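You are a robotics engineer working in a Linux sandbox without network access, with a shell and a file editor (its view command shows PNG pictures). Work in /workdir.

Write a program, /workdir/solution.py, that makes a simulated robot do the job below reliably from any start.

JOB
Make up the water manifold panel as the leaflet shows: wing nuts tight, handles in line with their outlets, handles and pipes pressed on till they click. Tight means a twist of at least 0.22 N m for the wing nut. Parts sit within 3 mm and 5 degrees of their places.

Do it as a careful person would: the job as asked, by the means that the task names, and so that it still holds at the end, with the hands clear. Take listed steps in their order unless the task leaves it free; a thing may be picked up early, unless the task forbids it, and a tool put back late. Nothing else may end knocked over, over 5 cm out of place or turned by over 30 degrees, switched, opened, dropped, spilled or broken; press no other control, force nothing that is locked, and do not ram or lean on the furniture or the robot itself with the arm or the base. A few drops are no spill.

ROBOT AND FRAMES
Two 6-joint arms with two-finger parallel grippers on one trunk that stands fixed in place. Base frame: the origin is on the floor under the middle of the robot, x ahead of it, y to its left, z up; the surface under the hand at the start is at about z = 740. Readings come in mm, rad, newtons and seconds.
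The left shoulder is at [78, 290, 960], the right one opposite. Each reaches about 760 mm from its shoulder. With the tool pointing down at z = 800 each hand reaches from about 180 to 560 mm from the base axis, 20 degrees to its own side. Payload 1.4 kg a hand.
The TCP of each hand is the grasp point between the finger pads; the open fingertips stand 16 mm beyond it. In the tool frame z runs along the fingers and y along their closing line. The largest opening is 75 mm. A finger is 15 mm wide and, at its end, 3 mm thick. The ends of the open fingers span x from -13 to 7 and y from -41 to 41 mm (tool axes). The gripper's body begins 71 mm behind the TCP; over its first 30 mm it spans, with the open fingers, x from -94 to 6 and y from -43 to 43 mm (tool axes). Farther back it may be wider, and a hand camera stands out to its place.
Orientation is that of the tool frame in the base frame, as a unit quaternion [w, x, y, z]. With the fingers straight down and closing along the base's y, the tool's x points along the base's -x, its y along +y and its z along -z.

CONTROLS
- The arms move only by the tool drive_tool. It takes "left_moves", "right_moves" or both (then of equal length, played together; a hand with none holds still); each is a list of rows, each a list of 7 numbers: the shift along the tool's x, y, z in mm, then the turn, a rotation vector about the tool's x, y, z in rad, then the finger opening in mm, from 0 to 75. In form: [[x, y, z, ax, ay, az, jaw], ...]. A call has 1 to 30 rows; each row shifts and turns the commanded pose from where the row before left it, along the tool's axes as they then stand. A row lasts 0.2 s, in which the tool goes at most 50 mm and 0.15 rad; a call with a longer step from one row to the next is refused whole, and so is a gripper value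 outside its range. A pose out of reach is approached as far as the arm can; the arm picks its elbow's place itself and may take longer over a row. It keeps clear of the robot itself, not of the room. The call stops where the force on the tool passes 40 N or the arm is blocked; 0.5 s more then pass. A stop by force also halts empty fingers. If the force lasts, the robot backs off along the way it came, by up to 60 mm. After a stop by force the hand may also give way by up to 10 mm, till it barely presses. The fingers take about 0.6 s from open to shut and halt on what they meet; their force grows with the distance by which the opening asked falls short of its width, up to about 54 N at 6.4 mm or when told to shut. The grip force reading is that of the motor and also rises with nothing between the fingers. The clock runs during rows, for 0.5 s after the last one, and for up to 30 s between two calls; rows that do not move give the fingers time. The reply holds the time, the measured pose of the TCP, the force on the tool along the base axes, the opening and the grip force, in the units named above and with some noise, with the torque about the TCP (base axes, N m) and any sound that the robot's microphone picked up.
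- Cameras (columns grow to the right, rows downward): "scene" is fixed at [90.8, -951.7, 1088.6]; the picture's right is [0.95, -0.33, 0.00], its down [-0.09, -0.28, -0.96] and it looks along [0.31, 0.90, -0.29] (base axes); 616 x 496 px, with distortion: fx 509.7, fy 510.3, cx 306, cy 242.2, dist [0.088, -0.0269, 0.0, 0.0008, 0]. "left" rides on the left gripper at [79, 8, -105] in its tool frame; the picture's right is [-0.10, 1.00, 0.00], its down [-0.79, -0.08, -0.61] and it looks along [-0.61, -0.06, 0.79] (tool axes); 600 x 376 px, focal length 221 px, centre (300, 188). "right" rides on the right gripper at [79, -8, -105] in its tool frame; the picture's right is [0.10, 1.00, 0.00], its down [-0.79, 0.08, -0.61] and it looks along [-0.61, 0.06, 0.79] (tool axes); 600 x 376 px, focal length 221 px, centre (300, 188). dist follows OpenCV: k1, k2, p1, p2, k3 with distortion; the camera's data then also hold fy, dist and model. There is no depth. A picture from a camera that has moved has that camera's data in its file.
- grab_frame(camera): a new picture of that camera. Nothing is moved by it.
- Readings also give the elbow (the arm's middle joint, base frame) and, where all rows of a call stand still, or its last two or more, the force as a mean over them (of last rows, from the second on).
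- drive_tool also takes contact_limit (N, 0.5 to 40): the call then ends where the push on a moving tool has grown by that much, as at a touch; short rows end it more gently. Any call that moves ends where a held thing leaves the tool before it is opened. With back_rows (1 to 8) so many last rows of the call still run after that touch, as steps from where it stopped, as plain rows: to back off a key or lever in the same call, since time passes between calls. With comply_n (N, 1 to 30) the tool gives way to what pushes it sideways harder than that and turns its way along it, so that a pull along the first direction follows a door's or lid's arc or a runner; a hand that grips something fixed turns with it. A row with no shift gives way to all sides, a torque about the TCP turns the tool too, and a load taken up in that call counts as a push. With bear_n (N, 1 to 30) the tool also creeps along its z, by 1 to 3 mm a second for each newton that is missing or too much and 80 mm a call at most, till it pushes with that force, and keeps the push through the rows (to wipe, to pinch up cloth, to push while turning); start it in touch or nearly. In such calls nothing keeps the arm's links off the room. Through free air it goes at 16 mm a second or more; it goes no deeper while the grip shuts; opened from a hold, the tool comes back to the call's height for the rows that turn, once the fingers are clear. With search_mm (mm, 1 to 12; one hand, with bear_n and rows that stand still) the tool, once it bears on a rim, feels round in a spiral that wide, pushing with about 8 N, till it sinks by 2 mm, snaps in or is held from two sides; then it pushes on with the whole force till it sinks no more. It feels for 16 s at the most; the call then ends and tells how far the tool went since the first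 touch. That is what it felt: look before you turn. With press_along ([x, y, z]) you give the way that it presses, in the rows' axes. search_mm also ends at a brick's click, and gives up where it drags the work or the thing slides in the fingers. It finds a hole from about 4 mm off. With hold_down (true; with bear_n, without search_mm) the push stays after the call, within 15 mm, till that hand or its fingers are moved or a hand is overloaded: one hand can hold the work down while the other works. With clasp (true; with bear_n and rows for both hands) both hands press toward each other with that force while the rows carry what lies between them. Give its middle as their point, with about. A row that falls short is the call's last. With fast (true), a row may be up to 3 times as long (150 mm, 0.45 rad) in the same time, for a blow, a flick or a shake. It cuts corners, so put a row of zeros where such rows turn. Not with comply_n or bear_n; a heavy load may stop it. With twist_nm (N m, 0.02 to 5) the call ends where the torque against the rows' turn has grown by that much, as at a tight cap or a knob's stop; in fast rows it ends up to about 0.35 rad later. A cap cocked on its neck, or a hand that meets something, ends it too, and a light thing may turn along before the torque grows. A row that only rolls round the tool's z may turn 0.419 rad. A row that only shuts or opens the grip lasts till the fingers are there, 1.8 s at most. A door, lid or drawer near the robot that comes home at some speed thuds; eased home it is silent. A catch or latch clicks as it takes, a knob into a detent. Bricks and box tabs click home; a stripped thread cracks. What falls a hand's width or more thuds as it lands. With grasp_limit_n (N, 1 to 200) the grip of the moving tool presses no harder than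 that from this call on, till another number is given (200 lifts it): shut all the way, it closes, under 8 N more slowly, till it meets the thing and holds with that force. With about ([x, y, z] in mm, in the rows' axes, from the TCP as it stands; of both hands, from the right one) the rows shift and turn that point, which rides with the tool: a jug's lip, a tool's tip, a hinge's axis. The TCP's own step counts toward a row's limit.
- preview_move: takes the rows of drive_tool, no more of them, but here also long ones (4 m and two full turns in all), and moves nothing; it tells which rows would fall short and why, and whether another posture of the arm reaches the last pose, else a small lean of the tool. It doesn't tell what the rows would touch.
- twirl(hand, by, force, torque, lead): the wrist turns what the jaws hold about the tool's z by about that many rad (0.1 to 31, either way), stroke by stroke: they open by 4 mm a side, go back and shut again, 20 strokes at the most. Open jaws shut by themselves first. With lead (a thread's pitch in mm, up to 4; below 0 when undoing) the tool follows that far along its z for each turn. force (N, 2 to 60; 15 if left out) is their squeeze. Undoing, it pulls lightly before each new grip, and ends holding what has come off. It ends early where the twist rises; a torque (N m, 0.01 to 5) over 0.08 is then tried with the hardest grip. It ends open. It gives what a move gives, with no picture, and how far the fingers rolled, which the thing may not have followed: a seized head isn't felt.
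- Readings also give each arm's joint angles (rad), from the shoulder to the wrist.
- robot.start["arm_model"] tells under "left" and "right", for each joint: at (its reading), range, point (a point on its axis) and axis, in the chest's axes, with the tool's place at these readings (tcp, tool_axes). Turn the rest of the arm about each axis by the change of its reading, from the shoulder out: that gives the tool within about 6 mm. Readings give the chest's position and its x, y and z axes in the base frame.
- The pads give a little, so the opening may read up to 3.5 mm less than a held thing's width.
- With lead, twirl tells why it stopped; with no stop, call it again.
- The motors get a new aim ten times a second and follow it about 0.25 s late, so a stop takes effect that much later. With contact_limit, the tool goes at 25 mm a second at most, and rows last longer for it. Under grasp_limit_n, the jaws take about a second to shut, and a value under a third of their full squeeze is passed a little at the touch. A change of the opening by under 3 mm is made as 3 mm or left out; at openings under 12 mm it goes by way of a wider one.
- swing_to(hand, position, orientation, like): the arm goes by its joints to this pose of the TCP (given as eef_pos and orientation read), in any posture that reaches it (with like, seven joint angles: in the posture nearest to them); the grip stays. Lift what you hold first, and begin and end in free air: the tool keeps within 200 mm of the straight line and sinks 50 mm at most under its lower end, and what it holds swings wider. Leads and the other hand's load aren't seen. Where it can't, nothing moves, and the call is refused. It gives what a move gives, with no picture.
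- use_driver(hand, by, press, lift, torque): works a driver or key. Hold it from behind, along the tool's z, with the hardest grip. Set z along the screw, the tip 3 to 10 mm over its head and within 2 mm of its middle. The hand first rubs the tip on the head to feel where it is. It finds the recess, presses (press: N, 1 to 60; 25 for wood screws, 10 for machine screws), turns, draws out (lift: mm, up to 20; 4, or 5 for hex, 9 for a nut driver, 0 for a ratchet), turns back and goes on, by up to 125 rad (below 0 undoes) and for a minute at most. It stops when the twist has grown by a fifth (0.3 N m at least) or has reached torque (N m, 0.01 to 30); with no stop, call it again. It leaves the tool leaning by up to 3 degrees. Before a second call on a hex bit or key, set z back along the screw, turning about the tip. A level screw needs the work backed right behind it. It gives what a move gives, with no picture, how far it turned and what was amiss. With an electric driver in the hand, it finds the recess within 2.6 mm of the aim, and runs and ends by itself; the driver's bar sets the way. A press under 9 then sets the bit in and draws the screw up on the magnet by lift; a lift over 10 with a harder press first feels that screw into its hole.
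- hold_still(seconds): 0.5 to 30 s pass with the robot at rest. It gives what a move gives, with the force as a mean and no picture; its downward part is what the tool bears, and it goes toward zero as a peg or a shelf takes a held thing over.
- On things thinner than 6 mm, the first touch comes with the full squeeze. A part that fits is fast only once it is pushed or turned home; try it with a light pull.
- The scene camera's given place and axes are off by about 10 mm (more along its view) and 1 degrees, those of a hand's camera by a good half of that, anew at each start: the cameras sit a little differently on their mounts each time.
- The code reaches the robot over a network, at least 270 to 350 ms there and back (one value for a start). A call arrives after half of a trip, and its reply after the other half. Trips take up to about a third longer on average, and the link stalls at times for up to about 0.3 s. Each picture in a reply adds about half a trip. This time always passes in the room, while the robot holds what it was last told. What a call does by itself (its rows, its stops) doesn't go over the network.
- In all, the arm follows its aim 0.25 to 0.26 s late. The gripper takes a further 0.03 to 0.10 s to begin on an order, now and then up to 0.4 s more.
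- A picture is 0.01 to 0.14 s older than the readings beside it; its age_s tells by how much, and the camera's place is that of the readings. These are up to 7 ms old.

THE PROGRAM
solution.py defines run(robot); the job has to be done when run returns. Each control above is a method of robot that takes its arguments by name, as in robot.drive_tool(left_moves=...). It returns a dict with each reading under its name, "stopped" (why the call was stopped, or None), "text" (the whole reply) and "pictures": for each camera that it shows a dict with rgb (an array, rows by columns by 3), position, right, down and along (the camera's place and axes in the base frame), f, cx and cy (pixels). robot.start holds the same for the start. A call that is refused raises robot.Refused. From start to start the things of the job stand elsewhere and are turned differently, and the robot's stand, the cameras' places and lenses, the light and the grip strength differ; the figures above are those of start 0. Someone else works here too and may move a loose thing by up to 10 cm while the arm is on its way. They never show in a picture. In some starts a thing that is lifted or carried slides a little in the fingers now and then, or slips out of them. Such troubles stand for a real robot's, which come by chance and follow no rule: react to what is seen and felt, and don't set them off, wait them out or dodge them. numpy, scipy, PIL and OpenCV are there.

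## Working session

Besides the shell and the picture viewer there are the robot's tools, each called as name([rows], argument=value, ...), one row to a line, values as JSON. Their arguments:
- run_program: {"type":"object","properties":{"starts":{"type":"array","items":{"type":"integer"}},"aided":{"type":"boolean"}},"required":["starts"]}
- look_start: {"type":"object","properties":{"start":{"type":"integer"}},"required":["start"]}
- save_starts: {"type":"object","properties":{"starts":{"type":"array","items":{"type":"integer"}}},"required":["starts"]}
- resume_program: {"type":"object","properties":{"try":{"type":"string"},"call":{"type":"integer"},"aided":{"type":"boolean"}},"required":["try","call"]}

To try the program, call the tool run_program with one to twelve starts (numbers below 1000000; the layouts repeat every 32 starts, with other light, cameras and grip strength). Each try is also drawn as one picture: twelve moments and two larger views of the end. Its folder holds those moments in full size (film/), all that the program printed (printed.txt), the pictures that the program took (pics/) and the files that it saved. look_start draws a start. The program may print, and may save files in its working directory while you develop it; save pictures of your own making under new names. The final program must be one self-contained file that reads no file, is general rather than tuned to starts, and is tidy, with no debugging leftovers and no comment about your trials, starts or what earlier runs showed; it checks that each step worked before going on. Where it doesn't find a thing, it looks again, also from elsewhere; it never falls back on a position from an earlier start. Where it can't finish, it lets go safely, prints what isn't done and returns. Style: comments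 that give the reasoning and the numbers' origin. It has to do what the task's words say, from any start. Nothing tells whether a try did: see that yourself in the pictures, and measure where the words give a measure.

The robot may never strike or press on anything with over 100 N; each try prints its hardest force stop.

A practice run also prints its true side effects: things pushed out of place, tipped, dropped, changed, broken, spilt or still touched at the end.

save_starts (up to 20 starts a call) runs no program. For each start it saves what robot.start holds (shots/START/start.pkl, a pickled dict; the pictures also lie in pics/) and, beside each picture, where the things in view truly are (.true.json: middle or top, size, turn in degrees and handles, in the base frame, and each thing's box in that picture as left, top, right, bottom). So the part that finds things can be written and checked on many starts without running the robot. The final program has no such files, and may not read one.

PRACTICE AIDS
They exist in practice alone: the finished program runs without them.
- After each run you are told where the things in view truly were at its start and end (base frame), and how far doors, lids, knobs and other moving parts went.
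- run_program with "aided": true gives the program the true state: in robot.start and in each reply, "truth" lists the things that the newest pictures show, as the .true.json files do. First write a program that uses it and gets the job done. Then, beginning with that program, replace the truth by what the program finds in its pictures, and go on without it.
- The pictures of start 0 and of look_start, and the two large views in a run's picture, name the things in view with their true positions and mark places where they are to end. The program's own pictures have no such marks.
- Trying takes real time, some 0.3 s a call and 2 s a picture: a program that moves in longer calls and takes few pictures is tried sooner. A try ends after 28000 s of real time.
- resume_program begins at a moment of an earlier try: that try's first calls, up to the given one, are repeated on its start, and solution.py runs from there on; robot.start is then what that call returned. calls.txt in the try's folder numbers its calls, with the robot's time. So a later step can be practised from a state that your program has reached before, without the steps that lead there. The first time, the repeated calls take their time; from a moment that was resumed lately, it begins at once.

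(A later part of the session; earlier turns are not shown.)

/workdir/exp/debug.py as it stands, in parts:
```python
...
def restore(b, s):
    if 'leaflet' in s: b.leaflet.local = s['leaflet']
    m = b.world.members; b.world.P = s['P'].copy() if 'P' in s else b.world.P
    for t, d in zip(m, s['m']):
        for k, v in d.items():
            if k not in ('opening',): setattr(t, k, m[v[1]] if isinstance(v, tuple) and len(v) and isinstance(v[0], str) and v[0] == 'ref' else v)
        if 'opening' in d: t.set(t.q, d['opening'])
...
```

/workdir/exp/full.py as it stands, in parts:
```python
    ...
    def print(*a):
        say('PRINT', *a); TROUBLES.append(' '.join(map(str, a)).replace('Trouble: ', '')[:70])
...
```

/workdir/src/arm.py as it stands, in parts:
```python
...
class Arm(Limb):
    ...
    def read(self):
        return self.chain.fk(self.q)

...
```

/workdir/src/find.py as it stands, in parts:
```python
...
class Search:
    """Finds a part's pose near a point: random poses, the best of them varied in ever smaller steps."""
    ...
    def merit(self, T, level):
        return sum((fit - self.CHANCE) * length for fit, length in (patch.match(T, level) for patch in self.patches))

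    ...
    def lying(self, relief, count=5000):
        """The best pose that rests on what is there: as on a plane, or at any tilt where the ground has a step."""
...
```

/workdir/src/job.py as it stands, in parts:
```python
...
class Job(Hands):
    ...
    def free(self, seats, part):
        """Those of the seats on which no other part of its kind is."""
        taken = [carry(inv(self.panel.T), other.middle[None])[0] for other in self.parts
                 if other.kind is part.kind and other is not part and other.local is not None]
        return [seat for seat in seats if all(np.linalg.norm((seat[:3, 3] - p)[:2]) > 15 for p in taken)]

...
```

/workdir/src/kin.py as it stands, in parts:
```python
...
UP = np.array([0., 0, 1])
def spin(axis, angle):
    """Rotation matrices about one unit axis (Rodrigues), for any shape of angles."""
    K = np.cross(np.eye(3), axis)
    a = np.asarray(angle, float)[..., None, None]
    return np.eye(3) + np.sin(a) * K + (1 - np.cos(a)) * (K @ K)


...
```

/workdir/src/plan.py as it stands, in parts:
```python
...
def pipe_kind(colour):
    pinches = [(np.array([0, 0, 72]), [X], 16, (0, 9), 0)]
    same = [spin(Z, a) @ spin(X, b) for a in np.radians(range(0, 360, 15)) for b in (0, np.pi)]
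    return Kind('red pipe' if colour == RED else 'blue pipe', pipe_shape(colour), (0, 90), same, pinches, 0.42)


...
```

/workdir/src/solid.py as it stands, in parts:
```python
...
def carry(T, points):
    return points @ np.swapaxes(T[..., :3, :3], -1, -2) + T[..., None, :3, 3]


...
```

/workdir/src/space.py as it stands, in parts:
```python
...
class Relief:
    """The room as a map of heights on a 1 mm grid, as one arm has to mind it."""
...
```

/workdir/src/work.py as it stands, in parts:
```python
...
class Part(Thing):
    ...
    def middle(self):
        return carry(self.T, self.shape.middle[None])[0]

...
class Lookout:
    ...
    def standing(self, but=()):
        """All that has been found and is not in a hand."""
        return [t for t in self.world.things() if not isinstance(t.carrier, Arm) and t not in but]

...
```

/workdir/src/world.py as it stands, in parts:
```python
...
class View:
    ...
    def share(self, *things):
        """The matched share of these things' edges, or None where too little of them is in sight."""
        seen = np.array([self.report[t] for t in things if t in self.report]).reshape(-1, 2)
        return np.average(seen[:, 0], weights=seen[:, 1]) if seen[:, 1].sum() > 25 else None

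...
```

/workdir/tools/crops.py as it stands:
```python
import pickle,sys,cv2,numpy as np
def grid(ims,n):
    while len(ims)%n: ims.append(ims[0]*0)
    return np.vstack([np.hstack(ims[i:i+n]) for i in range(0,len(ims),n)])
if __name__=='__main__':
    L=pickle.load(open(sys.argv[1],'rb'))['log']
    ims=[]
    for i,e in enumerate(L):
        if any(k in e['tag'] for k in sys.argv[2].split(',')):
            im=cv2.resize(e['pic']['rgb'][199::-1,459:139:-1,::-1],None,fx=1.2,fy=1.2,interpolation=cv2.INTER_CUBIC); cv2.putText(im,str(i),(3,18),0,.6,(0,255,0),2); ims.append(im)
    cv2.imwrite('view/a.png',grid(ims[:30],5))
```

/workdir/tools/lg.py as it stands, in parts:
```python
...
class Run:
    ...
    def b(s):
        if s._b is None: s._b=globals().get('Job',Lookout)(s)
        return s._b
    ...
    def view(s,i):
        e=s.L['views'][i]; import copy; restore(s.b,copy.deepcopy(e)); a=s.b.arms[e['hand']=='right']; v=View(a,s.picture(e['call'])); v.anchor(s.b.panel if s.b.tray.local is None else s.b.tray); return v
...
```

```bash
cd /workdir; cat tools/lg.py; cat src/shapes.py | sed -n 1,115p
```

```text
import sys,os,glob,json; os.chdir('/workdir'); sys.path.insert(0,'tools')
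for f in 'head kin solid shapes world find space arm plan work hands job'.split():
    if os.path.exists(f'src/{f}.py'): exec(compile(open(f'src/{f}.py').read(),f'src/{f}.py','exec'))
exec(open('exp/debug.py').read())
from crops import grid
def say(*a): print(*a)
class Run:
    def __init__(s,name):
        s.dir=(glob.glob(f'runs/{name}')+glob.glob(f'runs/{name}*'))[0]; s.L=pickle.load(open(s.dir+'/log.pkl','rb')); s.start=s.L['start']; s._b=None
        s.pics=[c[0] for c in s.L['calls'] if c[1]=='grab_frame']; s.files=sorted((f for f in glob.glob(s.dir+'/pics/*.png') if not os.path.basename(f).startswith('000')),key=lambda f:int(os.path.basename(f).split('_')[0]))[-len(s.pics):]
    @property
    def b(s):
        if s._b is None: s._b=globals().get('Job',Lookout)(s)
        return s._b
    def picture(s,call):
        f=s.files[s.pics.index(call)]; p=json.load(open(f[:-4]+'.json')); p['rgb']=cv2.imread(f)[...,::-1]; return p
    def view(s,i):
        e=s.L['views'][i]; import copy; restore(s.b,copy.deepcopy(e)); a=s.b.arms[e['hand']=='right']; v=View(a,s.picture(e['call'])); v.anchor(s.b.panel if s.b.tray.local is None else s.b.tray); return v
    def show(s,i,z=3,crop=(170,40,430,230),dots=True):
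        v=s.view(i); im=overlay(s.b.world,v,z,crop=crop,dots=dots); cv2.putText(im,str(i),(3,18),0,.6,(255,255,0),2); return im
def overlay(w,v,s=3,things=None,crop=None,dots=True):
    things=things or [t for t in w.things() if t.name!='palm']
    e=Edges(v,things,3); im=cv2.resize(v.rgb[...,::-1],None,fx=s,fy=s,interpolation=cv2.INTER_CUBIC)
    im=(255*(im/255)**.75).astype('u1')
    if len(e.uv) and dots:
        o,sc=e.pick(np.zeros(len(e.uv)),np.ones(len(e.uv)))
        for u,a,b in zip(e.uv,o,sc): cv2.circle(im,tuple(((u+.5)*s).astype(int)),0 if s<3 else 1,(255,0,255) if abs(a)>1 else (0,255,0) if b>.3 else (0,255,255),-1)
    if crop: im=im[int(crop[1]*s):int(crop[3]*s),int(crop[0]*s):int(crop[2]*s)]
    return im[::-1,::-1].copy()
if __name__=='__main__':
    r=Run(sys.argv[1]); I=eval(sys.argv[2]); k=eval('dict(%s)'%(sys.argv[3] if len(sys.argv)>3 else '')); n=k.pop('n',2)
    cv2.imwrite('view/a.png',grid([r.show(i,**k) for i in I],n))


# ---------------------------------------------------------------- the parts
# All sizes are the parts' own, in mm, measured in close pictures of them.

BENCH_Z = 740            # the surface under the hands, from the job's sheet
MAT_Z = BENCH_Z + 14     # the tray's mat
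BOARD_Z = MAT_Z + 18     # the top of the panel's board
SEAT_X, SEAT_Z = 30, 25  # a seated manifold's axis, from the middle of the board's top
STUD_Y, STUD_TOP, BAR_Z = 92, 66, 40
BRANCHES = (-50, 0, 50)  # along the manifold
STEM_X, STEM_FOOT, STEM_TOP = 37, 14.4, 25.7   # from the manifold's axis
SOCKET_X, SOCKET_TOP, SOCKET_DEPTH = 78, 32, 20
PIPE_LENGTH = 90
RACK = [(x, 346) for x in (5, 65, 125)]   # the pipes' blocks, from the tray's middle, on either side


def panel_shape():
    """x points to the hot strip, y to the lettering; the origin is the middle of the board's top."""
    parts = [box(WOOD, -130, 130, -135, 135, -18, 0),
             box(RED, 95.4, 121, -75, 75, 0, 5.7), box(BLUE, -121, -95.4, -75, 75, 0, 5.7)]
    for s in (1, -1):
        ys = s * 84.2, s * 100.1
        parts += [box(GREY, -56, 56, *ys, 0, 10), box(GREY, -12, 12, s * 101, s * 107, 0, 47.5),
                  prism(GREY, 1, [(-14.2, 10), (14.2, 10), (14.2, 25), (12.5, 29), (-12.5, 29), (-14.2, 25)], *ys),
                  rod(STEEL, 2, (0, s * STUD_Y), 2.9, 29, STUD_TOP, sides=12)]
        parts += [prism(GREY, 1, [(k * 46, 10), (k * 56, 10), (k * 56, 28.8), (k * 48, 28.8), (k * 46, 25)], *ys)
                  for k in (1, -1)]
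    return Shape(parts)


def manifold_shape(colour):
    """In the panel's axes when seated; the origin is the middle of the body's axis."""
    side = 1 if colour == RED else -1
    parts = [rod(colour, 1, (0, 0), 15.2, -103.7, 103.7),
             rod(colour, 1, (0, 0), 18.9, 77, 82.4), rod(colour, 1, (0, 0), 18.9, -82.4, -77),
             rod(BRASS, 1, (0, 0), 13.3, 103.7, 122, sides=6, phase=0.5),
             rod(BRASS, 1, (0, 0), 12.6, -109.5, -103.7, sides=6, phase=0.5)]
    for y in BRANCHES:
        stem, socket = (side * STEM_X, y), (side * SOCKET_X, y)
        parts += [rod(colour, 0, (y, 0), 10.15, 0, socket[0]),
                  rod(colour, 2, socket, 12.1, -18.6, 11), rod(BRASS, 2, socket, 12.1, 11, SOCKET_TOP),
                  rod(HOLE, 2, socket, 8.8, SOCKET_TOP - 1, SOCKET_TOP + 0.05),
                  rod(BRASS, 2, stem, 9.2, 8, STEM_FOOT), rod(STEEL, 2, stem, 3.6, STEM_FOOT, STEM_TOP, sides=12)]
    return Shape(parts)


def handle_shape(colour):
    """The blades lie along x, 40 by 10 by 12 with all edges bevelled by 1.5; the origin is the mouth of the hub's hole."""
    def ring(z, inset):
        half = [(x * k, y) for k in (1, -1) for x, y in [(20 - inset, 3.5 - 0.4 * inset), (18.5 - 0.4 * inset, 5 - inset)][::k]]
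        return [(x * k, y * k, z) for k in (1, -1) for x, y in half]

    rings = ring(4, 1.5), ring(5.5, 0), ring(14.5, 0), ring(16, 1.5)
    return Shape([rod(colour, 2, (0, 0), 8, 0, 17.2), rod(HOLE, 2, (0, 0), 4.3, -0.05, 1, sides=12)]
                 + [Solid(colour, lower, upper) for lower, upper in zip(rings, rings[1:])])


def nut_shape():
    """The wings lie along x; the origin is the middle of the hub's underside."""
    wing = np.array([(6.8, 2.3), (12.1, 4), (18.9, 12.2), (18.5, 17), (17.3, 19.7), (12.3, 19.6), (6, 10)])
    return Shape([rod(STEEL, 2, (0, 0), 7.8, 0, 11, taper=0.89), rod(HOLE, 2, (0, 0), 3.35, -0.05, 11.05, sides=12)]
                 + [prism(STEEL, 1, wing * [k, 1], -1.6, 1.6) for k in (1, -1)])


def bar_shape():
    return Shape([box(BLACK, -52, 52, -8, 8, 0, 11.8), rod(HOLE, 2, (0, 0), 4, -0.05, 11.85, sides=12)])


def pipe_shape(colour):
    return Shape([rod(colour, 2, (0, 0), 8, 0, PIPE_LENGTH), rod(HOLE, 2, (0, 0), 6, PIPE_LENGTH - 1, PIPE_LENGTH + 0.05)])


def tray_shape():
    """The mat with its two end rims and the blocks that hold the pipes."""
    parts = [box(MAT, -163, 163, -393.5, 393.5, -1.1, 0), box(WOOD, -163.2, 163.2, -400.8, 400.8, -14, -1.1)]
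    for s in (1, -1):
        parts.append(box(WOOD, -163.2, 163.2, s * 393.2, s * 400.8, -1.1, 13.1))
        parts += [box(WOOD, x - 18, x + 18, s * y - 18, s * y + 18, 0, 20) for x, y in RACK]
    return Shape(parts)


def leaflet_shape():
    """The room kept clear for the leaflet, from its foot on the bench; it leans back by about 28 degrees."""
    return Shape([prism(NONE, 1, [(-4, 0), (135, 300), (220, 300), (220, 0)], -290, 290)])


def brink_shape():
    """A low wall that stands for the bench's front edge, in the tray's axes: nothing may be pushed past it."""
    return Shape([box(NONE, -400, -195, -600, 600, -14, -10)])


def stand_shape():
    """The plate that carries the arms, a little generous: it hides the bench's near edge."""
    return Shape([box(HAND, 0, 170, -500, 500, 850, 866)])


# A finger's sections: z, then its x from and to and its y from and to, y counted from the pad.
FINGER = np.array([[15.3, -3.6, 5.5, 0.4, 1.5], [13, -6.6, 6, 0.2, 1.8], [10, -9.7, 6.3, 0.1, 2.3], [0, -18, 5.8, 0.2, 4.1],
                   [-12, -28.6, 5.6, 0.6, 6.7], [-26, -40.7, 5.5, 1.5, 12.3], [-40, -55.5, 5.2, 1.7, 18.5]])


def fingers_shape(opening):
    parts = []
    for side in (1, -1):
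        rings = [[(x, side * (y + opening / 2), z) for x, y in ((x0, y0), (x1, y0), (x1, y1), (x0, y1))]
                 for z, x0, x1, y0, y1 in FINGER]
        parts += [Solid(HAND, a, b) for a, b in zip(rings, rings[1:])]
    return Shape(parts)


def palm_shape():
    """The fingers' roots, the gripper's body and the wrist, a little generous: it only hides things."""
    return Shape([prism(HAND, 1, [(7, -38), (-56, -38), (-96, -58), (-96, -72), (7, -72)], -66, 66),
                  box(HAND, -96, 8, -45, 45, -104, -72), box(HAND, -135, -10, -36, 36, -220, -104)])
```

```bash
cd /workdir; cat > tools/lean.py <<'E'
exec(open("/workdir/tools/lg.py").read().split("if __na"+"me")[0])
r=Run('028_start5'); b=r.b
for I,pt in (((57,58),(488,-563,760)),((62,63),(483,-562,765)),((70,71),(494,-560,763))):
    V=[r.view(i) for i in I]; part=min(b.bars,key=lambda p:np.linalg.norm(p.middle-pt)); pt=np.array(pt,float)
    print('truth',[ (t['centre'],t['yaw'],t['tilt']) for c in r.L['calls'] if c[0]==r.L['views'][I[1]]['call'] for t in c[3].get('truth',[]) if 'bar' in t['name']])
    for k in range(3):
        s=Search(V,part.kind,pt,8+part.shape.radius/4,b.standing([part])); rel=Relief(b.standing([part]))
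        T,f=s.lying(rel); print(I,carry(T,part.shape.middle[None])[0].round(1),'tilt %.0f'%np.degrees(np.arccos(T[2,2])),f,'merit %.1f share %.2f'%(s.merit(T[None],3)[0],s.share(T)))
    ref=Search.refine; Search.refine=lambda s,T,free,*a:ref(s,T[~free],free[~free],*a)
    T,f=s.lying(rel); print('  flat',carry(T,part.shape.middle[None])[0].round(1),'tilt %.0f'%np.degrees(np.arccos(T[2,2])),f,'merit %.1f share %.2f'%(s.merit(T[None],3)[0],s.share(T))); Search.refine=ref
E
OMP_NUM_THREADS=1 python3 tools/lean.py; python3 tools/lg.py 028_start5 "[57,58,62,63]" "z=2,crop=(100,20,500,300),n=2"
```

```text
truth [([484.0, -560.0, 760.0], 92.0, 0), ([519.0, -277.0, 818.0], -84.0, 0)]
(57, 58) [ 491.3 -563.2  763.3] tilt 75 True merit 95.5 share 0.56
(57, 58) [ 484.8 -565.3  771.2] tilt 74 True merit 89.1 share 0.59
(57, 58) [ 487.8 -561.7  765.7] tilt 16 True merit 80.5 share 0.56
  flat [ 488.2 -565.2  760.6] tilt 0 False merit 59.9 share 0.55
truth [([484.0, -560.0, 760.0], 92.0, 0), ([519.0, -277.0, 818.0], -84.0, 0)]
(62, 63) [ 488.5 -564.7  760.7] tilt 180 False merit 115.0 share 0.62
(62, 63) [ 488.5 -565.1  760.4] tilt 180 False merit 110.1 share 0.60
(62, 63) [ 486.  -565.   761.5] tilt 70 True merit 139.8 share 0.61
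  flat [ 488.3 -564.8  761. ] tilt 180 False merit 113.0 share 0.62
truth [([495.0, -560.0, 760.0], 92.0, 0), ([519.0, -277.0, 818.0], -84.0, 0)]
(70, 71) [ 498.8 -565.7  759.5] tilt 180 False merit 215.2 share 0.80
(70, 71) [ 498.5 -565.5  759.7] tilt nan False merit 214.4 share 0.80
(70, 71) [ 498.7 -565.6  759.3] tilt 180 False merit 213.6 share 0.79
  flat [ 498.6 -565.7  759.4] tilt 180 False merit 214.2 share 0.80/workdir/tools/lean.py:8: RuntimeWarning: invalid value encountered in arccos
  T,f=s.lying(rel); print(I,carry(T,part.shape.middle[None])[0].round(1),'tilt %.0f'%np.degrees(np.arccos(T[2,2])),f,'merit %.1f share %.2f'%(s.merit(T[None],3)[0],s.share(T)))
```

View /workdir/view/a.png

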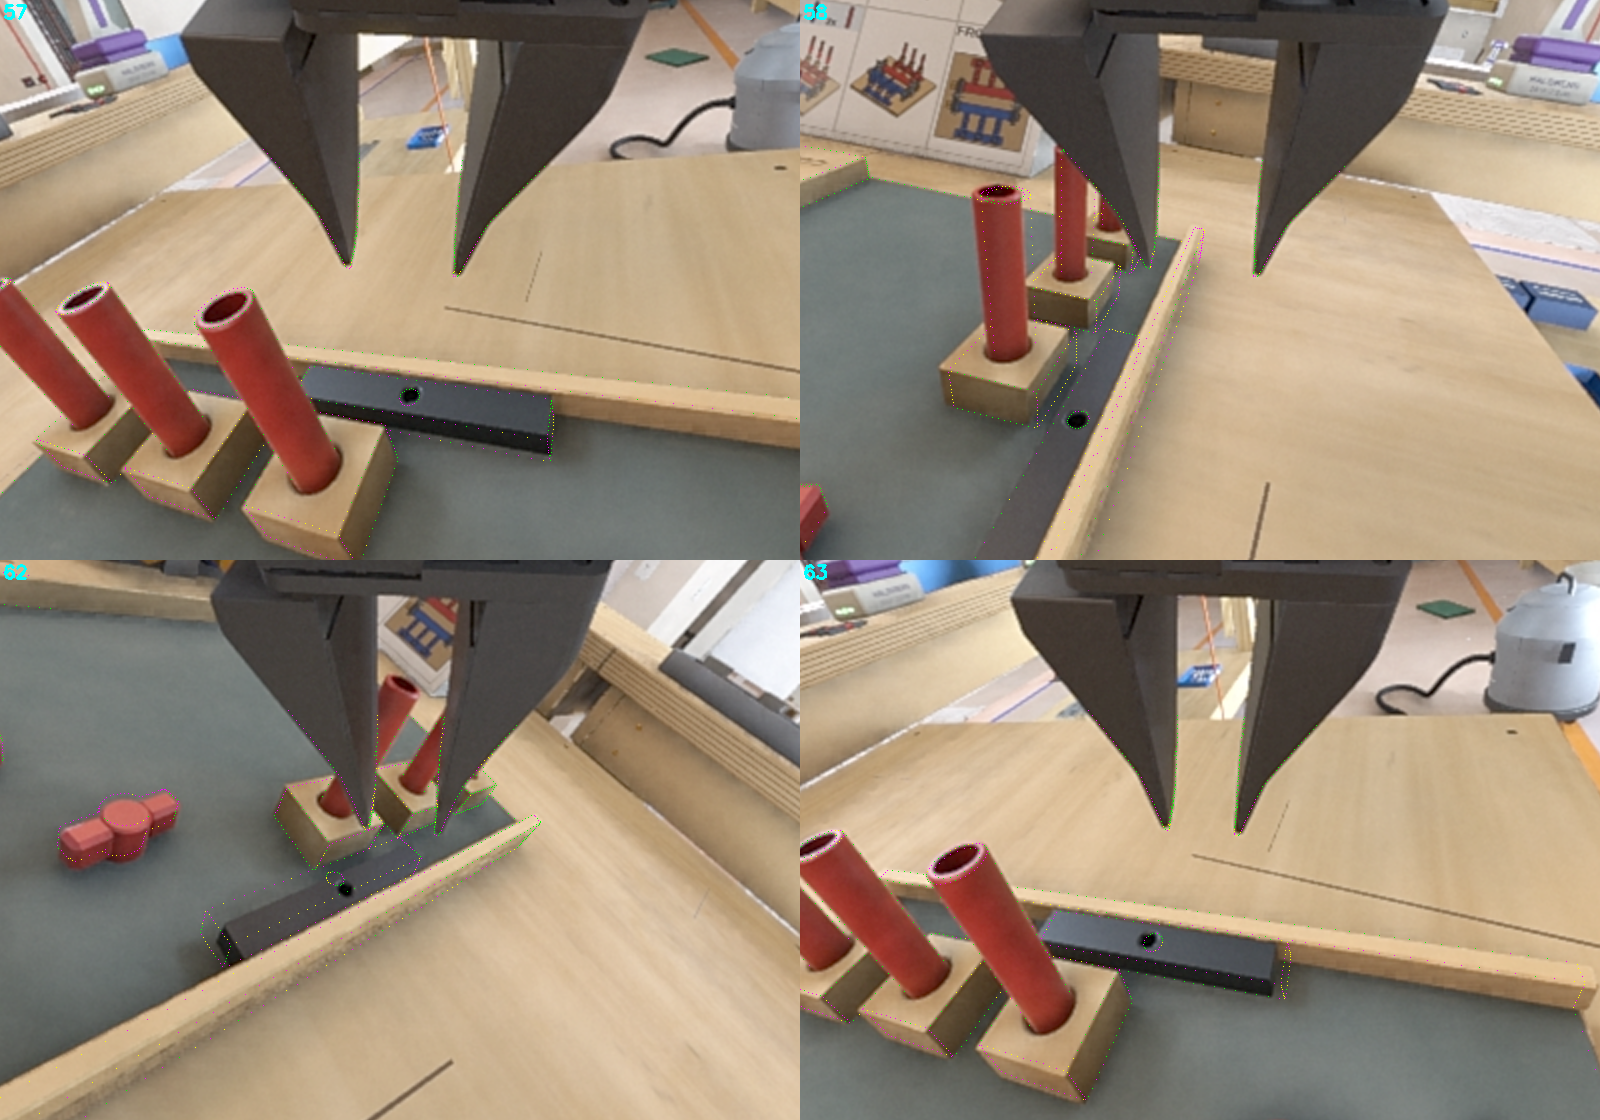

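```bash
cd /workdir; cat > tools/rel.py <<'E'
exec(open("/workdir/tools/lg.py").read().split("if __na"+"me")[0])
r=Run(sys.argv[1]); b=r.b; import copy
calls={c[0]:c for c in r.L['calls']}; last={}
ti=b.world.members.index(b.tray); pi=b.world.members.index(b.panel)
for i,e in enumerate(r.L['views']):
    for t in calls[e['call']][3].get('truth',[]):
        if 'panel' in t['name']: last['P']=t
        if t['name'].startswith('red pipe') and abs(t['centre'][2]-799)<3: last[tuple(np.round(np.array(t['centre'][:1])/30))]=t
    if i not in eval(sys.argv[2]): continue
    restore(b,copy.deepcopy(e))
    if b.tray.local is None: continue
    P=last['P']; Rp=spin(UP,np.radians(P['yaw']+90)); pipes=sorted([t['centre'] for k,t in last.items() if k!='P'])
    est=carry(inv(b.panel.T)@b.tray.T,np.array([[5,-346,0.]]))[0]
    tru=(np.array(pipes[0])-P['centre'])@Rp if pipes else est*0
    print(i,e['hand'][0],'panel true',P['centre'][:2],P['yaw'],'est',b.panel.T[:3,3].round(1),'%.1f'%(np.degrees(np.arctan2(b.panel.T[1,0],b.panel.T[0,0]))-90),'tray',b.tray.T[:3,3].round(1),'%.2f'%np.degrees(np.arctan2(b.tray.T[1,0],b.tray.T[0,0])),'pipe',pipes[:1],'est',carry(b.tray.T,np.array([[5,-346,0.]]))[0,:2].round(1),'shares',*['%.2f/%d'%e['report'].get(k,(0,0)) for k in (pi,ti)])
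E
OMP_NUM_THREADS=1 python3 tools/rel.py 028_start5 "list(range(4,56,4))+list(range(56,80))"
```

```text
4 l panel true [509.0, -185.0] 96.0 est [ 529.2 -172.8  772. ] -262.6 tray [ 508.  -172.2  753.9] 3.22 pipe [[502.0, -521.0, 799.0]] est [ 532.4 -517.4] shares 0.93/1023 0.64/521
8 l panel true [509.0, -185.0] 96.0 est [ 529.5 -173.5  772. ] -262.5 tray [ 508.4 -172.6  753.8] 3.22 pipe [[502.0, -521.0, 799.0]] est [ 532.9 -517.7] shares 0.87/1395 0.88/1092
12 r panel true [509.0, -185.0] 96.0 est [ 513.3 -186.7  772. ] -264.1 tray [ 492.2 -185.2  753.8] 1.68 pipe [[502.0, -521.0, 799.0]] est [ 507.4 -530.9] shares 0.94/1534 0.00/0
16 r panel true [509.0, -185.0] 96.0 est [ 512.  -187.1  772. ] -264.3 tray [ 490.9 -185.4  753.9] 1.44 pipe [[502.0, -521.0, 799.0]] est [ 504.6 -531.1] shares 0.69/857 0.31/1096
20 r panel true [509.0, -185.0] 96.0 est [ 512.  -187.1  772. ] -264.3 tray [ 490.7 -185.5  753.8] 1.41 pipe [[502.0, -521.0, 799.0]] est [ 504.3 -531.3] shares 0.90/528 0.70/792
24 r panel true [509.0, -185.0] 96.0 est [ 511.5 -187.1  772. ] -264.3 tray [ 490.2 -185.1  753.8] 1.38 pipe [[502.0, -521.0, 799.0]] est [ 503.5 -530.9] shares 0.00/0 0.61/904
28 r panel true [509.0, -185.0] 96.0 est [ 511.3 -187.4  772. ] -264.1 tray [ 490.4 -184.3  753.8] 1.43 pipe [[502.0, -521.0, 799.0]] est [ 504.1 -530.1] shares 0.00/0 0.46/535
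32 r panel true [509.0, -185.0] 96.0 est [ 511.4 -187.4  772. ] -264.2 tray [ 490.2 -184.   753.8] 1.45 pipe [[502.0, -521.0, 799.0]] est [ 503.9 -529.8] shares 0.85/644 0.30/284
36 r panel true [509.0, -185.0] 96.0 est [ 511.4 -187.4  772. ] -264.2 tray [ 490.2 -183.9  753.8] 1.46 pipe [[502.0, -521.0, 799.0]] est [ 504.  -529.7] shares 0.69/864 0.82/82
40 r panel true [509.0, -185.0] 96.0 est [ 511.4 -187.3  772. ] -264.2 tray [ 490.1 -183.9  753.8] 1.47 pipe [[502.0, -521.0, 799.0]] est [ 504.  -529.6] shares 0.00/0 1.00/122
44 r panel true [509.0, -185.0] 96.0 est [ 511.4 -187.   772. ] -264.1 tray [ 490.1 -183.6  753.9] 1.50 pipe [[502.0, -521.0, 799.0]] est [ 504.2 -529.3] shares 0.81/657 0.49/447
48 r panel true [509.0, -185.0] 96.0 est [ 511.6 -186.4  772. ] -264.1 tray [ 490.3 -183.   753.9] 1.56 pipe [[502.0, -521.0, 799.0]] est [ 504.8 -528.7] shares 0.00/0 0.46/549
52 r panel true [509.0, -185.0] 96.0 est [ 511.9 -185.9  772. ] -264.0 tray [ 490.7 -182.2  753.9] 1.66 pipe [[502.0, -521.0, 799.0]] est [ 505.8 -527.9] shares 0.81/704 0.59/757
56 r panel true [509.0, -185.0] 96.0 est [ 512.1 -185.8  772. ] -264.0 tray [ 491.  -181.9  753.9] 1.70 pipe [[502.0, -521.0, 799.0]] est [ 506.2 -527.6] shares 0.81/868 0.57/766
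57 r panel true [509.0, -185.0] 96.0 est [ 512.1 -185.8  772. ] -264.0 tray [ 491.  -181.8  753.8] 1.70 pipe [[502.0, -521.0, 799.0]] est [ 506.3 -527.5] shares 0.00/0 0.48/616
58 r panel true [509.0, -185.0] 96.0 est [ 512.2 -185.7  772. ] -264.0 tray [ 491.1 -181.6  753.9] 1.71 pipe [[502.0, -521.0, 799.0]] est [ 506.4 -527.3] shares 0.85/302 0.27/633
59 r panel true [509.0, -185.0] 96.0 est [ 512.4 -185.4  772. ] -263.9 tray [ 491.3 -181.4  753.9] 1.74 pipe [[502.0, -521.0, 799.0]] est [ 506.8 -527.1] shares 0.85/337 0.17/256
60 r panel true [509.0, -185.0] 96.0 est [ 512.5 -185.3  772. ] -263.9 tray [ 491.3 -181.3  753.9] 1.75 pipe [[502.0, -521.0, 799.0]] est [ 506.9 -527. ] shares 0.82/241 0.46/228
61 r panel true [509.0, -185.0] 96.0 est [ 512.5 -185.3  772. ] -263.9 tray [ 491.3 -181.3  753.9] 1.75 pipe [[502.0, -521.0, 799.0]] est [ 506.8 -527. ] shares 0.89/180 0.55/191
62 r panel true [509.0, -185.0] 96.0 est [ 512.5 -185.3  772. ] -263.9 tray [ 491.3 -181.3  753.9] 1.73 pipe [[502.0, -522.0, 799.0]] est [ 506.8 -527. ] shares 0.83/293 0.51/580
63 r panel true [509.0, -185.0] 96.0 est [ 512.6 -185.2  772. ] -263.9 tray [ 491.4 -181.2  753.9] 1.74 pipe [[502.0, -522.0, 799.0]] est [ 506.9 -526.9] shares 0.00/0 0.50/607
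64 r panel true [509.0, -185.0] 96.0 est [ 512.7 -185.2  772. ] -263.9 tray [ 491.5 -181.1  753.9] 1.75 pipe [[502.0, -522.0, 799.0]] est [ 507.  -526.8] shares 0.00/0 0.82/804
65 r panel true [509.0, -185.0] 96.0 est [ 512.7 -185.2  772. ] -263.9 tray [ 491.5 -181.1  753.9] 1.75 pipe [[502.0, -522.0, 799.0]] est [ 507.  -526.8] shares 0.00/0 0.79/799
66 r panel true [509.0, -185.0] 96.0 est [ 512.7 -185.2  772. ] -263.9 tray [ 491.5 -181.2  753.9] 1.73 pipe [[502.0, -522.0, 799.0]] est [ 507.  -526.9] shares 0.00/0 0.49/625
67 r panel true [509.0, -185.0] 96.0 est [ 512.7 -185.3  772. ] -263.9 tray [ 491.5 -181.2  753.9] 1.73 pipe [[502.0, -522.0, 799.0]] est [ 506.9 -526.9] shares 0.78/536 0.60/805
68 r panel true [509.0, -185.0] 96.0 est [ 512.6 -185.4  772. ] -264.0 tray [ 491.4 -181.3  753.9] 1.71 pipe [[502.0, -522.0, 799.0]] est [ 506.7 -527. ] shares 0.71/424 0.23/244
69 r panel true [509.0, -185.0] 96.0 est [ 512.7 -185.3  772. ] -264.0 tray [ 491.4 -181.2  753.9] 1.72 pipe [[502.0, -522.0, 799.0]] est [ 506.8 -526.9] shares 0.86/349 0.16/191
70 r panel true [509.0, -185.0] 96.0 est [ 512.6 -185.3  772. ] -264.0 tray [ 491.4 -181.2  753.9] 1.71 pipe [[502.0, -522.0, 799.0]] est [ 506.8 -526.8] shares 0.81/235 0.59/508
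71 r panel true [509.0, -185.0] 96.0 est [ 512.5 -185.5  772. ] -264.0 tray [ 491.3 -181.4  753.9] 1.67 pipe [[502.0, -522.0, 799.0]] est [ 506.4 -527.1] shares 0.00/0 0.50/645
72 r panel true [509.0, -185.0] 96.0 est [ 512.3 -185.7  772. ] -264.0 tray [ 491.1 -181.5  753.9] 1.64 pipe [[502.0, -522.0, 799.0]] est [ 506.  -527.2] shares 0.72/302 0.71/613
73 r panel true [509.0, -185.0] 96.0 est [ 512.2 -185.8  772. ] -264.0 tray [ 491.  -181.5  753.9] 1.62 pipe [[502.0, -522.0, 799.0]] est [ 505.8 -527.2] shares 0.83/279 0.67/578
74 r panel true [509.0, -185.0] 96.0 est [ 512.2 -185.8  772. ] -264.0 tray [ 491.  -181.5  753.9] 1.62 pipe [[502.0, -522.0, 799.0]] est [ 505.7 -527.3] shares 0.76/437 0.36/486
75 r panel true [509.0, -185.0] 96.0 est [ 512.4 -185.6  772. ] -264.0 tray [ 491.2 -181.3  753.9] 1.66 pipe [[502.0, -522.0, 799.0]] est [ 506.2 -527. ] shares 0.00/0 0.37/693
76 r panel true [509.0, -185.0] 96.0 est [ 512.5 -185.5  772. ] -264.0 tray [ 491.2 -181.2  753.9] 1.68 pipe [[502.0, -522.0, 799.0]] est [ 506.4 -526.9] shares 0.69/503 0.45/345
77 r panel true [509.0, -185.0] 96.0 est [ 512.5 -185.6  772. ] -264.0 tray [ 491.2 -181.3  753.9] 1.66 pipe [[502.0, -522.0, 799.0]] est [ 506.3 -527. ] shares 0.81/443 0.41/332
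78 r panel true [509.0, -185.0] 96.0 est [ 512.5 -185.6  772. ] -264.0 tray [ 491.3 -181.3  753.9] 1.67 pipe [[502.0, -522.0, 799.0]] est [ 506.4 -527. ] shares 0.77/444 0.35/326
79 r panel true [509.0, -185.0] 96.0 est [ 512.5 -185.6  772. ] -264.0 tray [ 491.3 -181.3  753.9] 1.67 pipe [[502.0, -522.0, 799.0]] est [ 506.3 -527. ] shares 0.70/228 0.61/378
```

```bash
cd /workdir; cat src/world.py
```

```text
# ---------------------------------------------------------------- where things are

def adjoint(T):
    """Turns a small motion (turn, shift) in T's own axes into one about the base's origin."""
    A = np.zeros((6, 6))
    A[:3, :3] = A[3:, 3:] = T[:3, :3]
    A[3:, :3] = np.cross(np.eye(3), T[:3, 3]) @ T[:3, :3]
    return A


def nudge(step):
    return pose(rot(step[:3]), step[3:])


def spread(up, yaw, tilt, level, height):
    """The covariance of a pose, from its deviations about and along an axis and across it."""
    along = np.outer(up, up)
    across = np.eye(3) - along
    return block_diag(yaw ** 2 * along + tilt ** 2 * across, height ** 2 * along + level ** 2 * across)


def scatter(cov, count):
    scale = np.sqrt(np.diag(cov).clip(1e-18))
    size, axes = np.linalg.eigh(cov / np.outer(scale, scale))
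    return DICE.normal(size=(count, len(cov))) * np.sqrt(size.clip(0)) @ axes.T * scale


class Thing:
    """A rigid body whose pose is kept relative to its carrier: the room, another thing or a hand."""

    def __init__(self, world, name, shape, size=6, rough=False):
        self.world, self.name, self.shape, self.rough = world, name, shape, rough
        self.local, self.carrier = None, None
        self.misses = 0   # in how many pictures in a row it was not where I thought
        self.slot = world.allot(self, size)

    @property
    def T(self):
        return self.local if self.carrier is None else self.carrier.T @ self.local

    def shift(self, step):
        if len(step) and self.local is not None:
            self.local = self.local @ nudge(step)

    def jacobian(self):
        J = np.zeros((6, len(self.world.P))) if self.carrier is None else self.carrier.jacobian()
        if self.slot.stop > self.slot.start:
            J[:, self.slot] = adjoint(self.T)
        return J

    def put(self, T, cov, carrier=None):
        """Starts the estimate afresh at this pose in the base frame."""
        self.carrier, self.local = carrier, T if carrier is None else inv(carrier.T) @ T
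        P = self.world.P
        P[self.slot] = P[:, self.slot] = 0
        P[self.slot, self.slot] = cov

    def loosen(self, cov):
        self.world.P[self.slot, self.slot] += cov


class Ghost:
    """A shape at a pose relative to a thing, outside the filter."""
    rough = False

    def __init__(self, shape, local, carrier):
        self.shape, self.local, self.carrier = shape, local, carrier

    @property
    def T(self):
        return self.carrier.T @ self.local


class Limb:
    """An arm as it truly stands: the readings, corrected by what its pictures have shown.

    The errors are the base's pose, each joint's zero and give under weight, a passing
    error in each joint that fades as the arm moves on, and the camera's seat."""
    BASE, ZERO, GIVE, PLAY, MOUNT = (slice(i, i + 6) for i in range(0, 30, 6))
    USUAL = np.r_[0, -0.015, 0, 0, 0, 0, np.zeros(6), 0, 0.001, 0.001, 0.008, 0.015, 0.005, np.zeros(12)]
    SIGMA = np.r_[[0.015] * 3, [6] * 3, [0.03] * 6, 0, 0.001, 0.002, 0.008, 0.01, 0.01,
                  0.0015, 0.0015, 0.0015, 0.003, 0.003, 0.003, [0.008] * 3, [5.5] * 3]
    MASSES = 1.5, 1.0, 0.5, 0.4, 0.7   # kg, upper arm to gripper, as is usual for such an arm

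    def __init__(self, world, start, hand):
        self.world, self.hand = world, hand
        self.chain = Chain(start, hand)
        self.mount = inv(self.chain.home) @ camera_pose(start['pictures'][hand])
        self.slot = world.allot(self, 30)
        self.play = slice(self.slot.start + self.PLAY.start, self.slot.start + self.PLAY.stop)
        self.error = self.USUAL.copy()
        world.P[self.slot, self.slot] = np.diag(self.SIGMA ** 2)
        self.q = self.q_seen = self.chain.at.copy()
        self.load, self._T, self.balance = 0.0, None, np.ones(3, "f4")
        self.opening = np.inf
        self.fingers, self.palm = Thing(world, 'fingers', None, 0), Thing(world, 'palm', palm_shape(), 0, rough=True)
        for part in self.fingers, self.palm:
            part.carrier, part.local = self, np.eye(4)
        self.set(self.q, start[hand + '_opening'])

    def set(self, q, opening=None):
        self.q, self._T = np.array(q), None
        if opening is not None and abs(opening - self.opening) > 0.05:
            self.opening, self.fingers.shape = opening, fingers_shape(max(opening, 0))

    def shift(self, step):
        self.error, self._T = self.error + step, None

    def _joints(self, q):
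        F = np.array(self.chain.frames(q))
        points = np.einsum('jab,jb->ja', F[:, :3, :3], self.chain.point) + F[:, :3, 3]
        return points, np.einsum('jab,jb->ja', F[:, :3, :3], self.chain.axis), F[-1] @ self.chain.home

    def _torques(self, q):
        """What gravity puts on each joint, in N m."""
        p, axes, T = self._joints(q)
        centres = np.array([(p[1] + p[2]) / 2, (p[2] + p[3]) / 2, p[4], p[5], carry(T, np.array([[-40, 0, -95]]))[0], T[:3, 3]])
        weight = np.array([*self.MASSES, self.load])[:, None] * -9.81e-3 * UP
        return np.array([np.cross(centres[max(j - 1, 0):] - p[j], weight[max(j - 1, 0):]).sum(0) @ axes[j] for j in range(6)])

    def _bend(self, q):
        return self.error[self.ZERO] + self.error[self.PLAY] + self.error[self.GIVE] * self._torques(q)

    def _base(self):
        foot = pose(None, self.chain.point[0])
        return foot @ nudge(self.error[self.BASE]) @ inv(foot)

    def true(self, q):
        return self._base() @ self.chain.fk(q + self._bend(q))

    def reading(self, T):
        """The joint readings at which the tool truly has this pose."""
        true = self.chain.ik(inv(self._base()) @ T)[0]
        return true - self._bend(true - self._bend(true))

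    def room(self, T):
        """How far from the joints' limits these true poses are, in rad."""
        true, _ = self.chain.ik(inv(self._base()) @ T)
        q = true - self._bend(self.q)
        limits = np.minimum(q - self.chain.lo, self.chain.hi - q).min(-1)
        # A nearly straight elbow cannot be placed finely, and what reach is left goes with the square of its bend.
        return np.minimum(limits, ((q[..., 2] - self.chain.zero[2]) ** 2 - 0.38 ** 2) / 2)

    @property
    def T(self):
        if self._T is None:
            self._T = self.true(self.q)
        return self._T

    @property
    def lens(self):
        return self.mount @ nudge(self.error[self.MOUNT])

    @property
    def camera(self):
        return self.T @ self.lens

    def jacobian(self, camera=False):
        p, axes, _ = self._joints(self.q + self._bend(self.q))
        joints = adjoint(self._base()) @ np.hstack([axes, np.cross(p, axes)]).T
        J = np.zeros((6, len(self.world.P)))
        J[:, self.slot] = np.hstack([adjoint(self._base() @ pose(None, self.chain.point[0])), joints,
                                     joints * self._torques(self.q), joints, adjoint(self.camera) * camera])
        return J

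    def loosen(self, times):
        self.world.P[self.play, self.play] += np.diag((times * self.SIGMA[self.PLAY]) ** 2)

    def age(self):
        """Lets the passing error fade by the way that the arm has gone since the last picture."""
        keep = 0.95 * np.exp(-np.linalg.norm(self.q - self.q_seen) / 0.5)
        self.q_seen = self.q.copy()
        self.world.P[self.play] *= keep
        self.world.P[:, self.play] *= keep
        self.loosen(np.sqrt(1 - keep ** 2))
        self.error[self.PLAY] *= keep
        self._T = None


def camera_pose(picture):
    axes = np.array([picture['right'], picture['down'], picture['along']]).T
    return pose(Rot.from_matrix(axes).as_matrix(), picture['position'])


# The tint of each stuff (red against green, yellow against blue) and how far it strays.
TINTS = {RED: (0.35, 0.23, 0.13, 0.13), BLUE: (-0.09, -0.28, 0.06, 0.11), WOOD: (0.08, 0.17, 0.04, 0.055),
         MAT: (-0.01, 0.035, 0.03, 0.05), GREY: (0.02, 0.045, 0.035, 0.05), STEEL: (0.03, 0.05, 0.06, 0.09),
         BRASS: (0.12, 0.32, 0.09, 0.12), BLACK: (0.015, 0.04, 0.04, 0.055), HAND: (0.01, 0.01, 0.09, 0.12)}


def tint(rgb):
    r, g, b = np.moveaxis(np.asarray(rgb, 'f4'), -1, 0)
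    total = r + g + b + 12   # the 12 calms the grain in the darkest pixels
    return np.stack([(r - g) / total, (r + g - 2 * b) / total / 3 ** 0.5], -1)


def gloom(rgb):
    """From 0 to 1: how far a pixel may be black stuff whatever its tint, as that mirrors what is near."""
    return 1 / (1 + (rgb.sum(-1, keepdims=True) / 150) ** 2)


class View:
    """One picture of a hand's camera."""

    def __init__(self, limb, picture):
        self.limb, self.rgb = limb, np.ascontiguousarray(picture['rgb'][..., :3])
        self.f = picture['f']
        self.centre = np.array([picture['cx'], picture['cy']]) - 0.5   # pixel centres lie on whole numbers
        self.size = np.array(self.rgb.shape[1::-1])
        self.q = limb.chain.ik(camera_pose(picture) @ inv(limb.mount))[0]
        self.report = {}   # for each thing the share of its edges that were matched, and their length

    @property
    def floats(self):
        return self.rgb.astype('f4')

    def anchor(self, thing):
        """Keeps the camera's pose relative to a thing, so that it follows later corrections."""
        self.ground, self.local = thing, inv(thing.T) @ self.limb.camera
        self.fingers = [Ghost(part.shape, inv(thing.T) @ part.T, thing) for part in (self.limb.fingers, self.limb.palm)]

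    @property
    def camera(self):
        return self.ground.T @ self.local

    def share(self, *things):
        """The matched share of these things' edges, or None where too little of them is in sight."""
        seen = np.array([self.report[t] for t in things if t in self.report]).reshape(-1, 2)
        return np.average(seen[:, 0], weights=seen[:, 1]) if seen[:, 1].sum() > 25 else None

    def project(self, p):
        return p[..., :2] / np.maximum(p[..., 2:], 1) * self.f + self.centre

    def rays(self, uv):
        return unit(np.concatenate([(uv - self.centre) / self.f, np.ones(uv.shape[:-1] + (1,))], -1))

    def inside(self, uv, margin=2):
        return ((uv >= margin) & (uv <= self.size - 1 - margin)).all(-1)


def cast(things, eye, rays):
    """Distance, stuff, normal and index of the thing that each ray meets first."""
    depth, stuff = np.full(len(rays), np.inf), np.zeros(len(rays), int)
    normal, which = np.zeros_like(rays), np.full(len(rays), -1)
    for k, thing in enumerate(things):
        T = thing.T
        d, s, n = thing.shape.cast((eye - T[:3, 3]) @ T[:3, :3], rays @ T[:3, :3])
        first = d < depth
        depth[first], stuff[first], normal[first], which[first] = d[first], s[first], n[first] @ T[:3, :3].T, k
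    return depth, stuff, normal, which


class Edges:
    """The things' edges as a camera should see them, and the edges near them in its picture."""

    def __init__(self, view, things, reach):
        C, scenery = view.limb.camera, things + [t for t in view.limb.world.things() if t not in things]
        found = []
        for k, thing in enumerate(things):
            M = inv(C) @ thing.T
            e = thing.shape.edges[thing.shape.outline(inv(M)[:3, 3])]
            p = carry(M, e[:, 0])
            uv = view.project(p)
            run = view.project(p + e[:, 1] @ M[:3, :3].T) - uv
            found.append(np.c_[np.full(len(p), k), p, uv, run][(p[:, 2] > 25) & view.inside(uv, 3)])
        a = np.vstack(found)
        length = np.linalg.norm(a[:, 6:], axis=1) + 1e-9
        n = a[:, [7, 6]] * [1, -1] / length[:, None]
        uv = a[:, 4:6]
        rays = view.rays(np.vstack([uv, uv - 0.9 * n, uv + 0.9 * n])) @ C[:3, :3].T
        depth, stuff, normal, which = cast(scenery, C[:3, 3], rays)
        stuff, normal, which = stuff.reshape(3, -1), normal.reshape(3, -1, 3), which.reshape(3, -1)
        border = (stuff[1] != stuff[2]) | (which[1] != which[2]) & (stuff[1] != HAND)
        crease = ~border & ((normal[1] * normal[2]).sum(1) < 0.5) & (stuff[1] != HAND)
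        keep = (depth[:len(a)] > np.linalg.norm(a[:, 1:4], axis=1) - 0.5) & (border | crease)
        keep &= (which[1:] == a[:, 0]).any(0) & ~np.array([t.rough for t in scenery] + [False])[which[1:]].any(0)
        self.which, self.uv, self.n = a[keep, 0].astype(int), uv[keep], n[keep]
        # Neighbours closer than 2.5 pixels tell the same. Creases are rounded and count less, but for
        # the black bars': those are their clearest edges, and easily taken for their outline.
        self.stuff, self.sharp = stuff[1:, keep], (border | (stuff[1] == BLACK))[keep]
        self.weight = np.minimum(length[keep] / 2.5, 1) * np.where(self.sharp, 1, 0.2)
        p = a[keep, 1:4]
        pull = np.c_[self.n, -(self.n * p[:, :2]).sum(1) / p[:, 2]] * view.f / p[:, 2:] @ C[:3, :3].T
        self.points = carry(C, p)
        self.J = np.c_[np.cross(self.points, pull), pull]   # pixels across the edge for a motion about the origin
        if len(p):
            self._search(view, reach)

    def _search(self, view, reach):
        t = np.arange(-np.ceil(reach) - 3, np.ceil(reach) + 3.1, 0.5)
        at = (self.uv[:, None] + self.n[:, None] * t[:, None]).astype('f4')
        line = cv2.remap(view.floats, at, None, cv2.INTER_CUBIC, borderMode=cv2.BORDER_REPLICATE).clip(0)
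        slope = np.linalg.norm(gaussian_filter1d(line, 1.3, 1, order=1), axis=2) * 2
        smooth = gaussian_filter1d(line, 1.3, 1)
        tints = tint(smooth * view.limb.balance)
        left, mid, right = slope[:, 4:-6], slope[:, 5:-5], slope[:, 6:-4]
        self.offset = t[5:-5] + (0.25 * (left - right) / np.minimum(left + right - 2 * mid, -1e-3)).clip(-0.3, 0.3)
        # An edge counts by its contrast, and by how well the colours 2 pixels to either side suit the model.
        faint = 2.5 + 0.025 * smooth[:, 5:-5].sum(2)
        self.score = ((mid >= left) & (mid > right)) * mid ** 2 / (mid ** 2 + faint ** 2)
        table = np.array([TINTS.get(s, (0, 0, 9, 9)) for s in range(HAND + 1)], 'f4')
        sides, usual = (tints[:, 1:-9], tints[:, 9:-1]), table[self.stuff][:, :, None]
        wanted = (usual[1] - usual[0])[..., :2] * (usual[..., 2:] < 1).all(0)
        size = (wanted ** 2).sum(2) + 1e-9
        dark = gloom(smooth)
        for seen, own, toward, stuff, dim in zip(sides, usual, (wanted, -wanted), self.stuff, (dark[:, 1:-9], dark[:, 9:-1])):
            off = (seen - own[..., :2]) * (1 - dim * (stuff == BLACK)[:, None, None])
            off -= toward * ((off * toward).sum(2) / size).clip(0, 0.35)[..., None]   # colour bleeds over an edge
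            self.score *= (0.08 + np.exp(-0.5 * ((off / own[..., 2:]) ** 2).sum(2))).clip(0, 0.5) / 0.5
        darker = (self.stuff[0] == HAND) * 1. - (self.stuff[1] == HAND)   # the fingers are darker than most things
        self.score *= np.where(darker[:, None] * (smooth[:, 9:-1] - smooth[:, 1:-9]).sum(2) < 0, 0.3, 1)
        share = ((sides[1] - sides[0]) * wanted).sum(2) / size
        self.score *= np.where(size > 0.01, (share * 3.5).clip(0.03, 1), 1)

    def pick(self, expected, width):
        """Each sample's best edge within about this width of where it is expected, and its score."""
        vote = self.score * np.exp(-0.5 * ((self.offset - expected[:, None]) / width[:, None]) ** 2)
        best = np.arange(len(vote)), vote.argmax(1)
        return self.offset[best], self.score[best]

    def trial(self, rows, mean, cov, doubt):
        """The motion that puts most samples on edges, by ever narrower random trials, and that share."""
        J, middle = self.J[rows], self.score.shape[1] // 2
        x, width = mean + scatter(cov, int(min(500 * doubt, 5000))), min(0.6 * doubt, 3.5)
        while True:
            table = gaussian_filter1d(maximum_filter1d(self.score[rows], 2 * int(width * 1.3) + 1, 1), width, 1)
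            table[:, [0, -1]] = 0
            at = np.rint(2 * x @ J.T + middle).astype(int).clip(0, 2 * middle)
            share = table[np.arange(len(J)), at] @ self.weight[rows] / self.weight[rows].sum()
            x = x[np.argsort(-share)[:50]]
            if width < 0.9:
                return x[0], share.max()
            near = np.linalg.solve(np.eye(6) + cov @ J.T @ J * 6 / len(J) / width ** 2, cov)
            x, width = np.vstack([x, np.repeat(x, 30, 0) + scatter(near, 1500)]), width * 0.75


class World:
    """One Kalman filter over the errors of both arms and the poses of all things."""

    def __init__(self):
        self.P, self.members = np.zeros((0, 0)), []

    def allot(self, member, size):
        self.members.append(member)
        self.P = np.pad(self.P, (0, size))
        return slice(len(self.P) - size, len(self.P))

    def things(self):
        return [m for m in self.members if isinstance(m, Thing) and m.local is not None]

    def shift(self, step):
        for member in self.members:
            member.shift(step[member.slot])

    def save(self):
        return self.P.copy(), [m.error.copy() if isinstance(m, Limb) else m.local for m in self.members]

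    def restore(self, saved):
        self.P = saved[0].copy()
        for member, state in zip(self.members, saved[1]):
            if isinstance(member, Limb):
                member.shift(state - member.error)
            else:
                member.local = state

    def _solve(self, H, b):
        used = np.nonzero(H.any(0))[0]
        gain = self.P[:, used] @ np.linalg.inv(np.eye(len(used)) + H[np.ix_(used, used)] @ self.P[np.ix_(used, used)])
        return gain @ b[used], gain @ H[np.ix_(used, used)] @ self.P[used]

    def measure(self, J, miss, sigma):
        """A plain update: rows J of the state miss what was measured by so much."""
        step, gained = self._solve(J.T @ J / sigma ** 2, J.T @ miss / sigma ** 2)
        self.shift(step)
        self.P -= (gained + gained.T) / 2

    def _guess(self, edges, groups):
        """A first estimate for the fit: the things are tried in turn, the largest first."""
        P, estimate = self.P.copy(), np.zeros(len(self.P))
        for thing, rows, A in sorted(groups, key=lambda group: -edges.weight[group[1]].sum()):
            rows = np.nonzero(rows & edges.sharp)[0]
            rows = rows[::len(rows) // 150 + 1]
            mean, cov, J = A @ estimate, A @ P @ A.T, edges.J[rows]
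            doubt = np.sqrt(((J @ cov) * J).sum() / max(len(rows), 1))
            if doubt > 0.8 and len(rows) > 12:
                motion, share = edges.trial(rows, mean, cov, doubt)
                if share > 0.3:
                    H = 12 * J.T @ J / len(rows)
                    gain = P @ A.T @ np.linalg.solve(H @ cov + np.eye(6), H)
                    estimate, P = estimate + gain @ (motion - mean), P - gain @ A @ P
        return estimate

    def fit(self, view, things, rounds=2, reach=18):
        """Fits the things' edges to a picture; returns each one's matched share and edge length."""
        limb = view.limb
        total, gained, width, report = np.zeros(len(self.P)), 0 * self.P, 3.5, {}
        for turn in range(rounds):
            edges = Edges(view, things, 3 if turn else reach)
            if not len(edges.uv):
                break
            lens = limb.jacobian(camera=True)
            groups = [(things[k], edges.which == k, things[k].jacobian() - lens) for k in np.unique(edges.which)]
            estimate = total if turn else self._guess(edges, groups)
            doubt, expected = np.zeros((2, len(edges.uv)))
            for thing, rows, A in groups:
                doubt[rows] = ((edges.J[rows] @ (A @ self.P @ A.T)) * edges.J[rows]).sum(1)
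                expected[rows] = edges.J[rows] @ (A @ (estimate - total))
            doubt = 1 + 2 * np.sqrt(doubt.clip(0))
            for _ in range(4):
                near = np.minimum(doubt, width)
                offset, score = edges.pick(expected, near)
                weight = edges.weight * score / (1 + (2 * (offset - expected) / near) ** 2) ** 2 / 0.5 ** 2
                weight *= edges.sharp | (near < 2)
                H, b = np.zeros_like(self.P), np.zeros(len(self.P))
                for thing, rows, A in groups:
                    JW = edges.J[rows].T * weight[rows]
                    info = JW @ edges.J[rows]
                    soft = np.linalg.inv(np.eye(6) + info @ self._shared(edges.points[rows], view))
                    H += A.T @ soft @ info @ A
                    b += A.T @ soft @ JW @ offset[rows]
                estimate, gained = self._solve(H, b + H @ total)
                for thing, rows, A in groups:
                    expected[rows] = edges.J[rows] @ (A @ (estimate - total))
                width = max(width * 0.85, 1.2)
            self.shift(estimate - total)
            total = estimate
            offset, score = edges.pick(expected, np.ones(len(expected)))
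            good = np.minimum(score * 2, 1) * (abs(offset - expected) < 1)
            report = {thing: (np.average(good[rows], weights=edges.weight[rows]), edges.weight[rows].sum() * 2.5)
                      for thing, rows, A in groups}
        self.P -= (gained + gained.T) / 2
        return report

    def even_out(self, view):
        """Sets the camera's white balance so that the mat has its usual tint."""
        uv = np.mgrid[10:view.size[0]:12, 5:view.size[1]:12].reshape(2, -1).T
        C = view.limb.camera
        mat = uv[cast(self.things(), C[:3, 3], view.rays(uv) @ C[:3, :3].T)[1] == MAT]
        if len(mat) > 40:
            rgb = view.floats[mat[:, 1], mat[:, 0]] + 4
            gains = np.array([0.34, 0.35, 0.31]) / np.median(rgb / rgb.sum(1, keepdims=True), 0)
            view.limb.balance += 0.4 * (gains.clip(0.85, 1.15) - view.limb.balance).astype('f4')

    @staticmethod
    def _shared(points, view):
        """The error that all edges of a thing share in one picture (blur, light, my models): 0.25 pixel."""
        middle = points.mean(0)
        sight = middle - view.limb.camera[:3, 3]
        mm = 0.25 * np.linalg.norm(sight) / view.f
        size = points.std(0).sum() * 1.5 + 3
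        A = adjoint(pose(None, middle))
        deep = max(mm * np.linalg.norm(sight) / size, mm)
        return A @ spread(unit(sight), 0.5 * mm / size, mm / size, mm, deep) @ A.T
```

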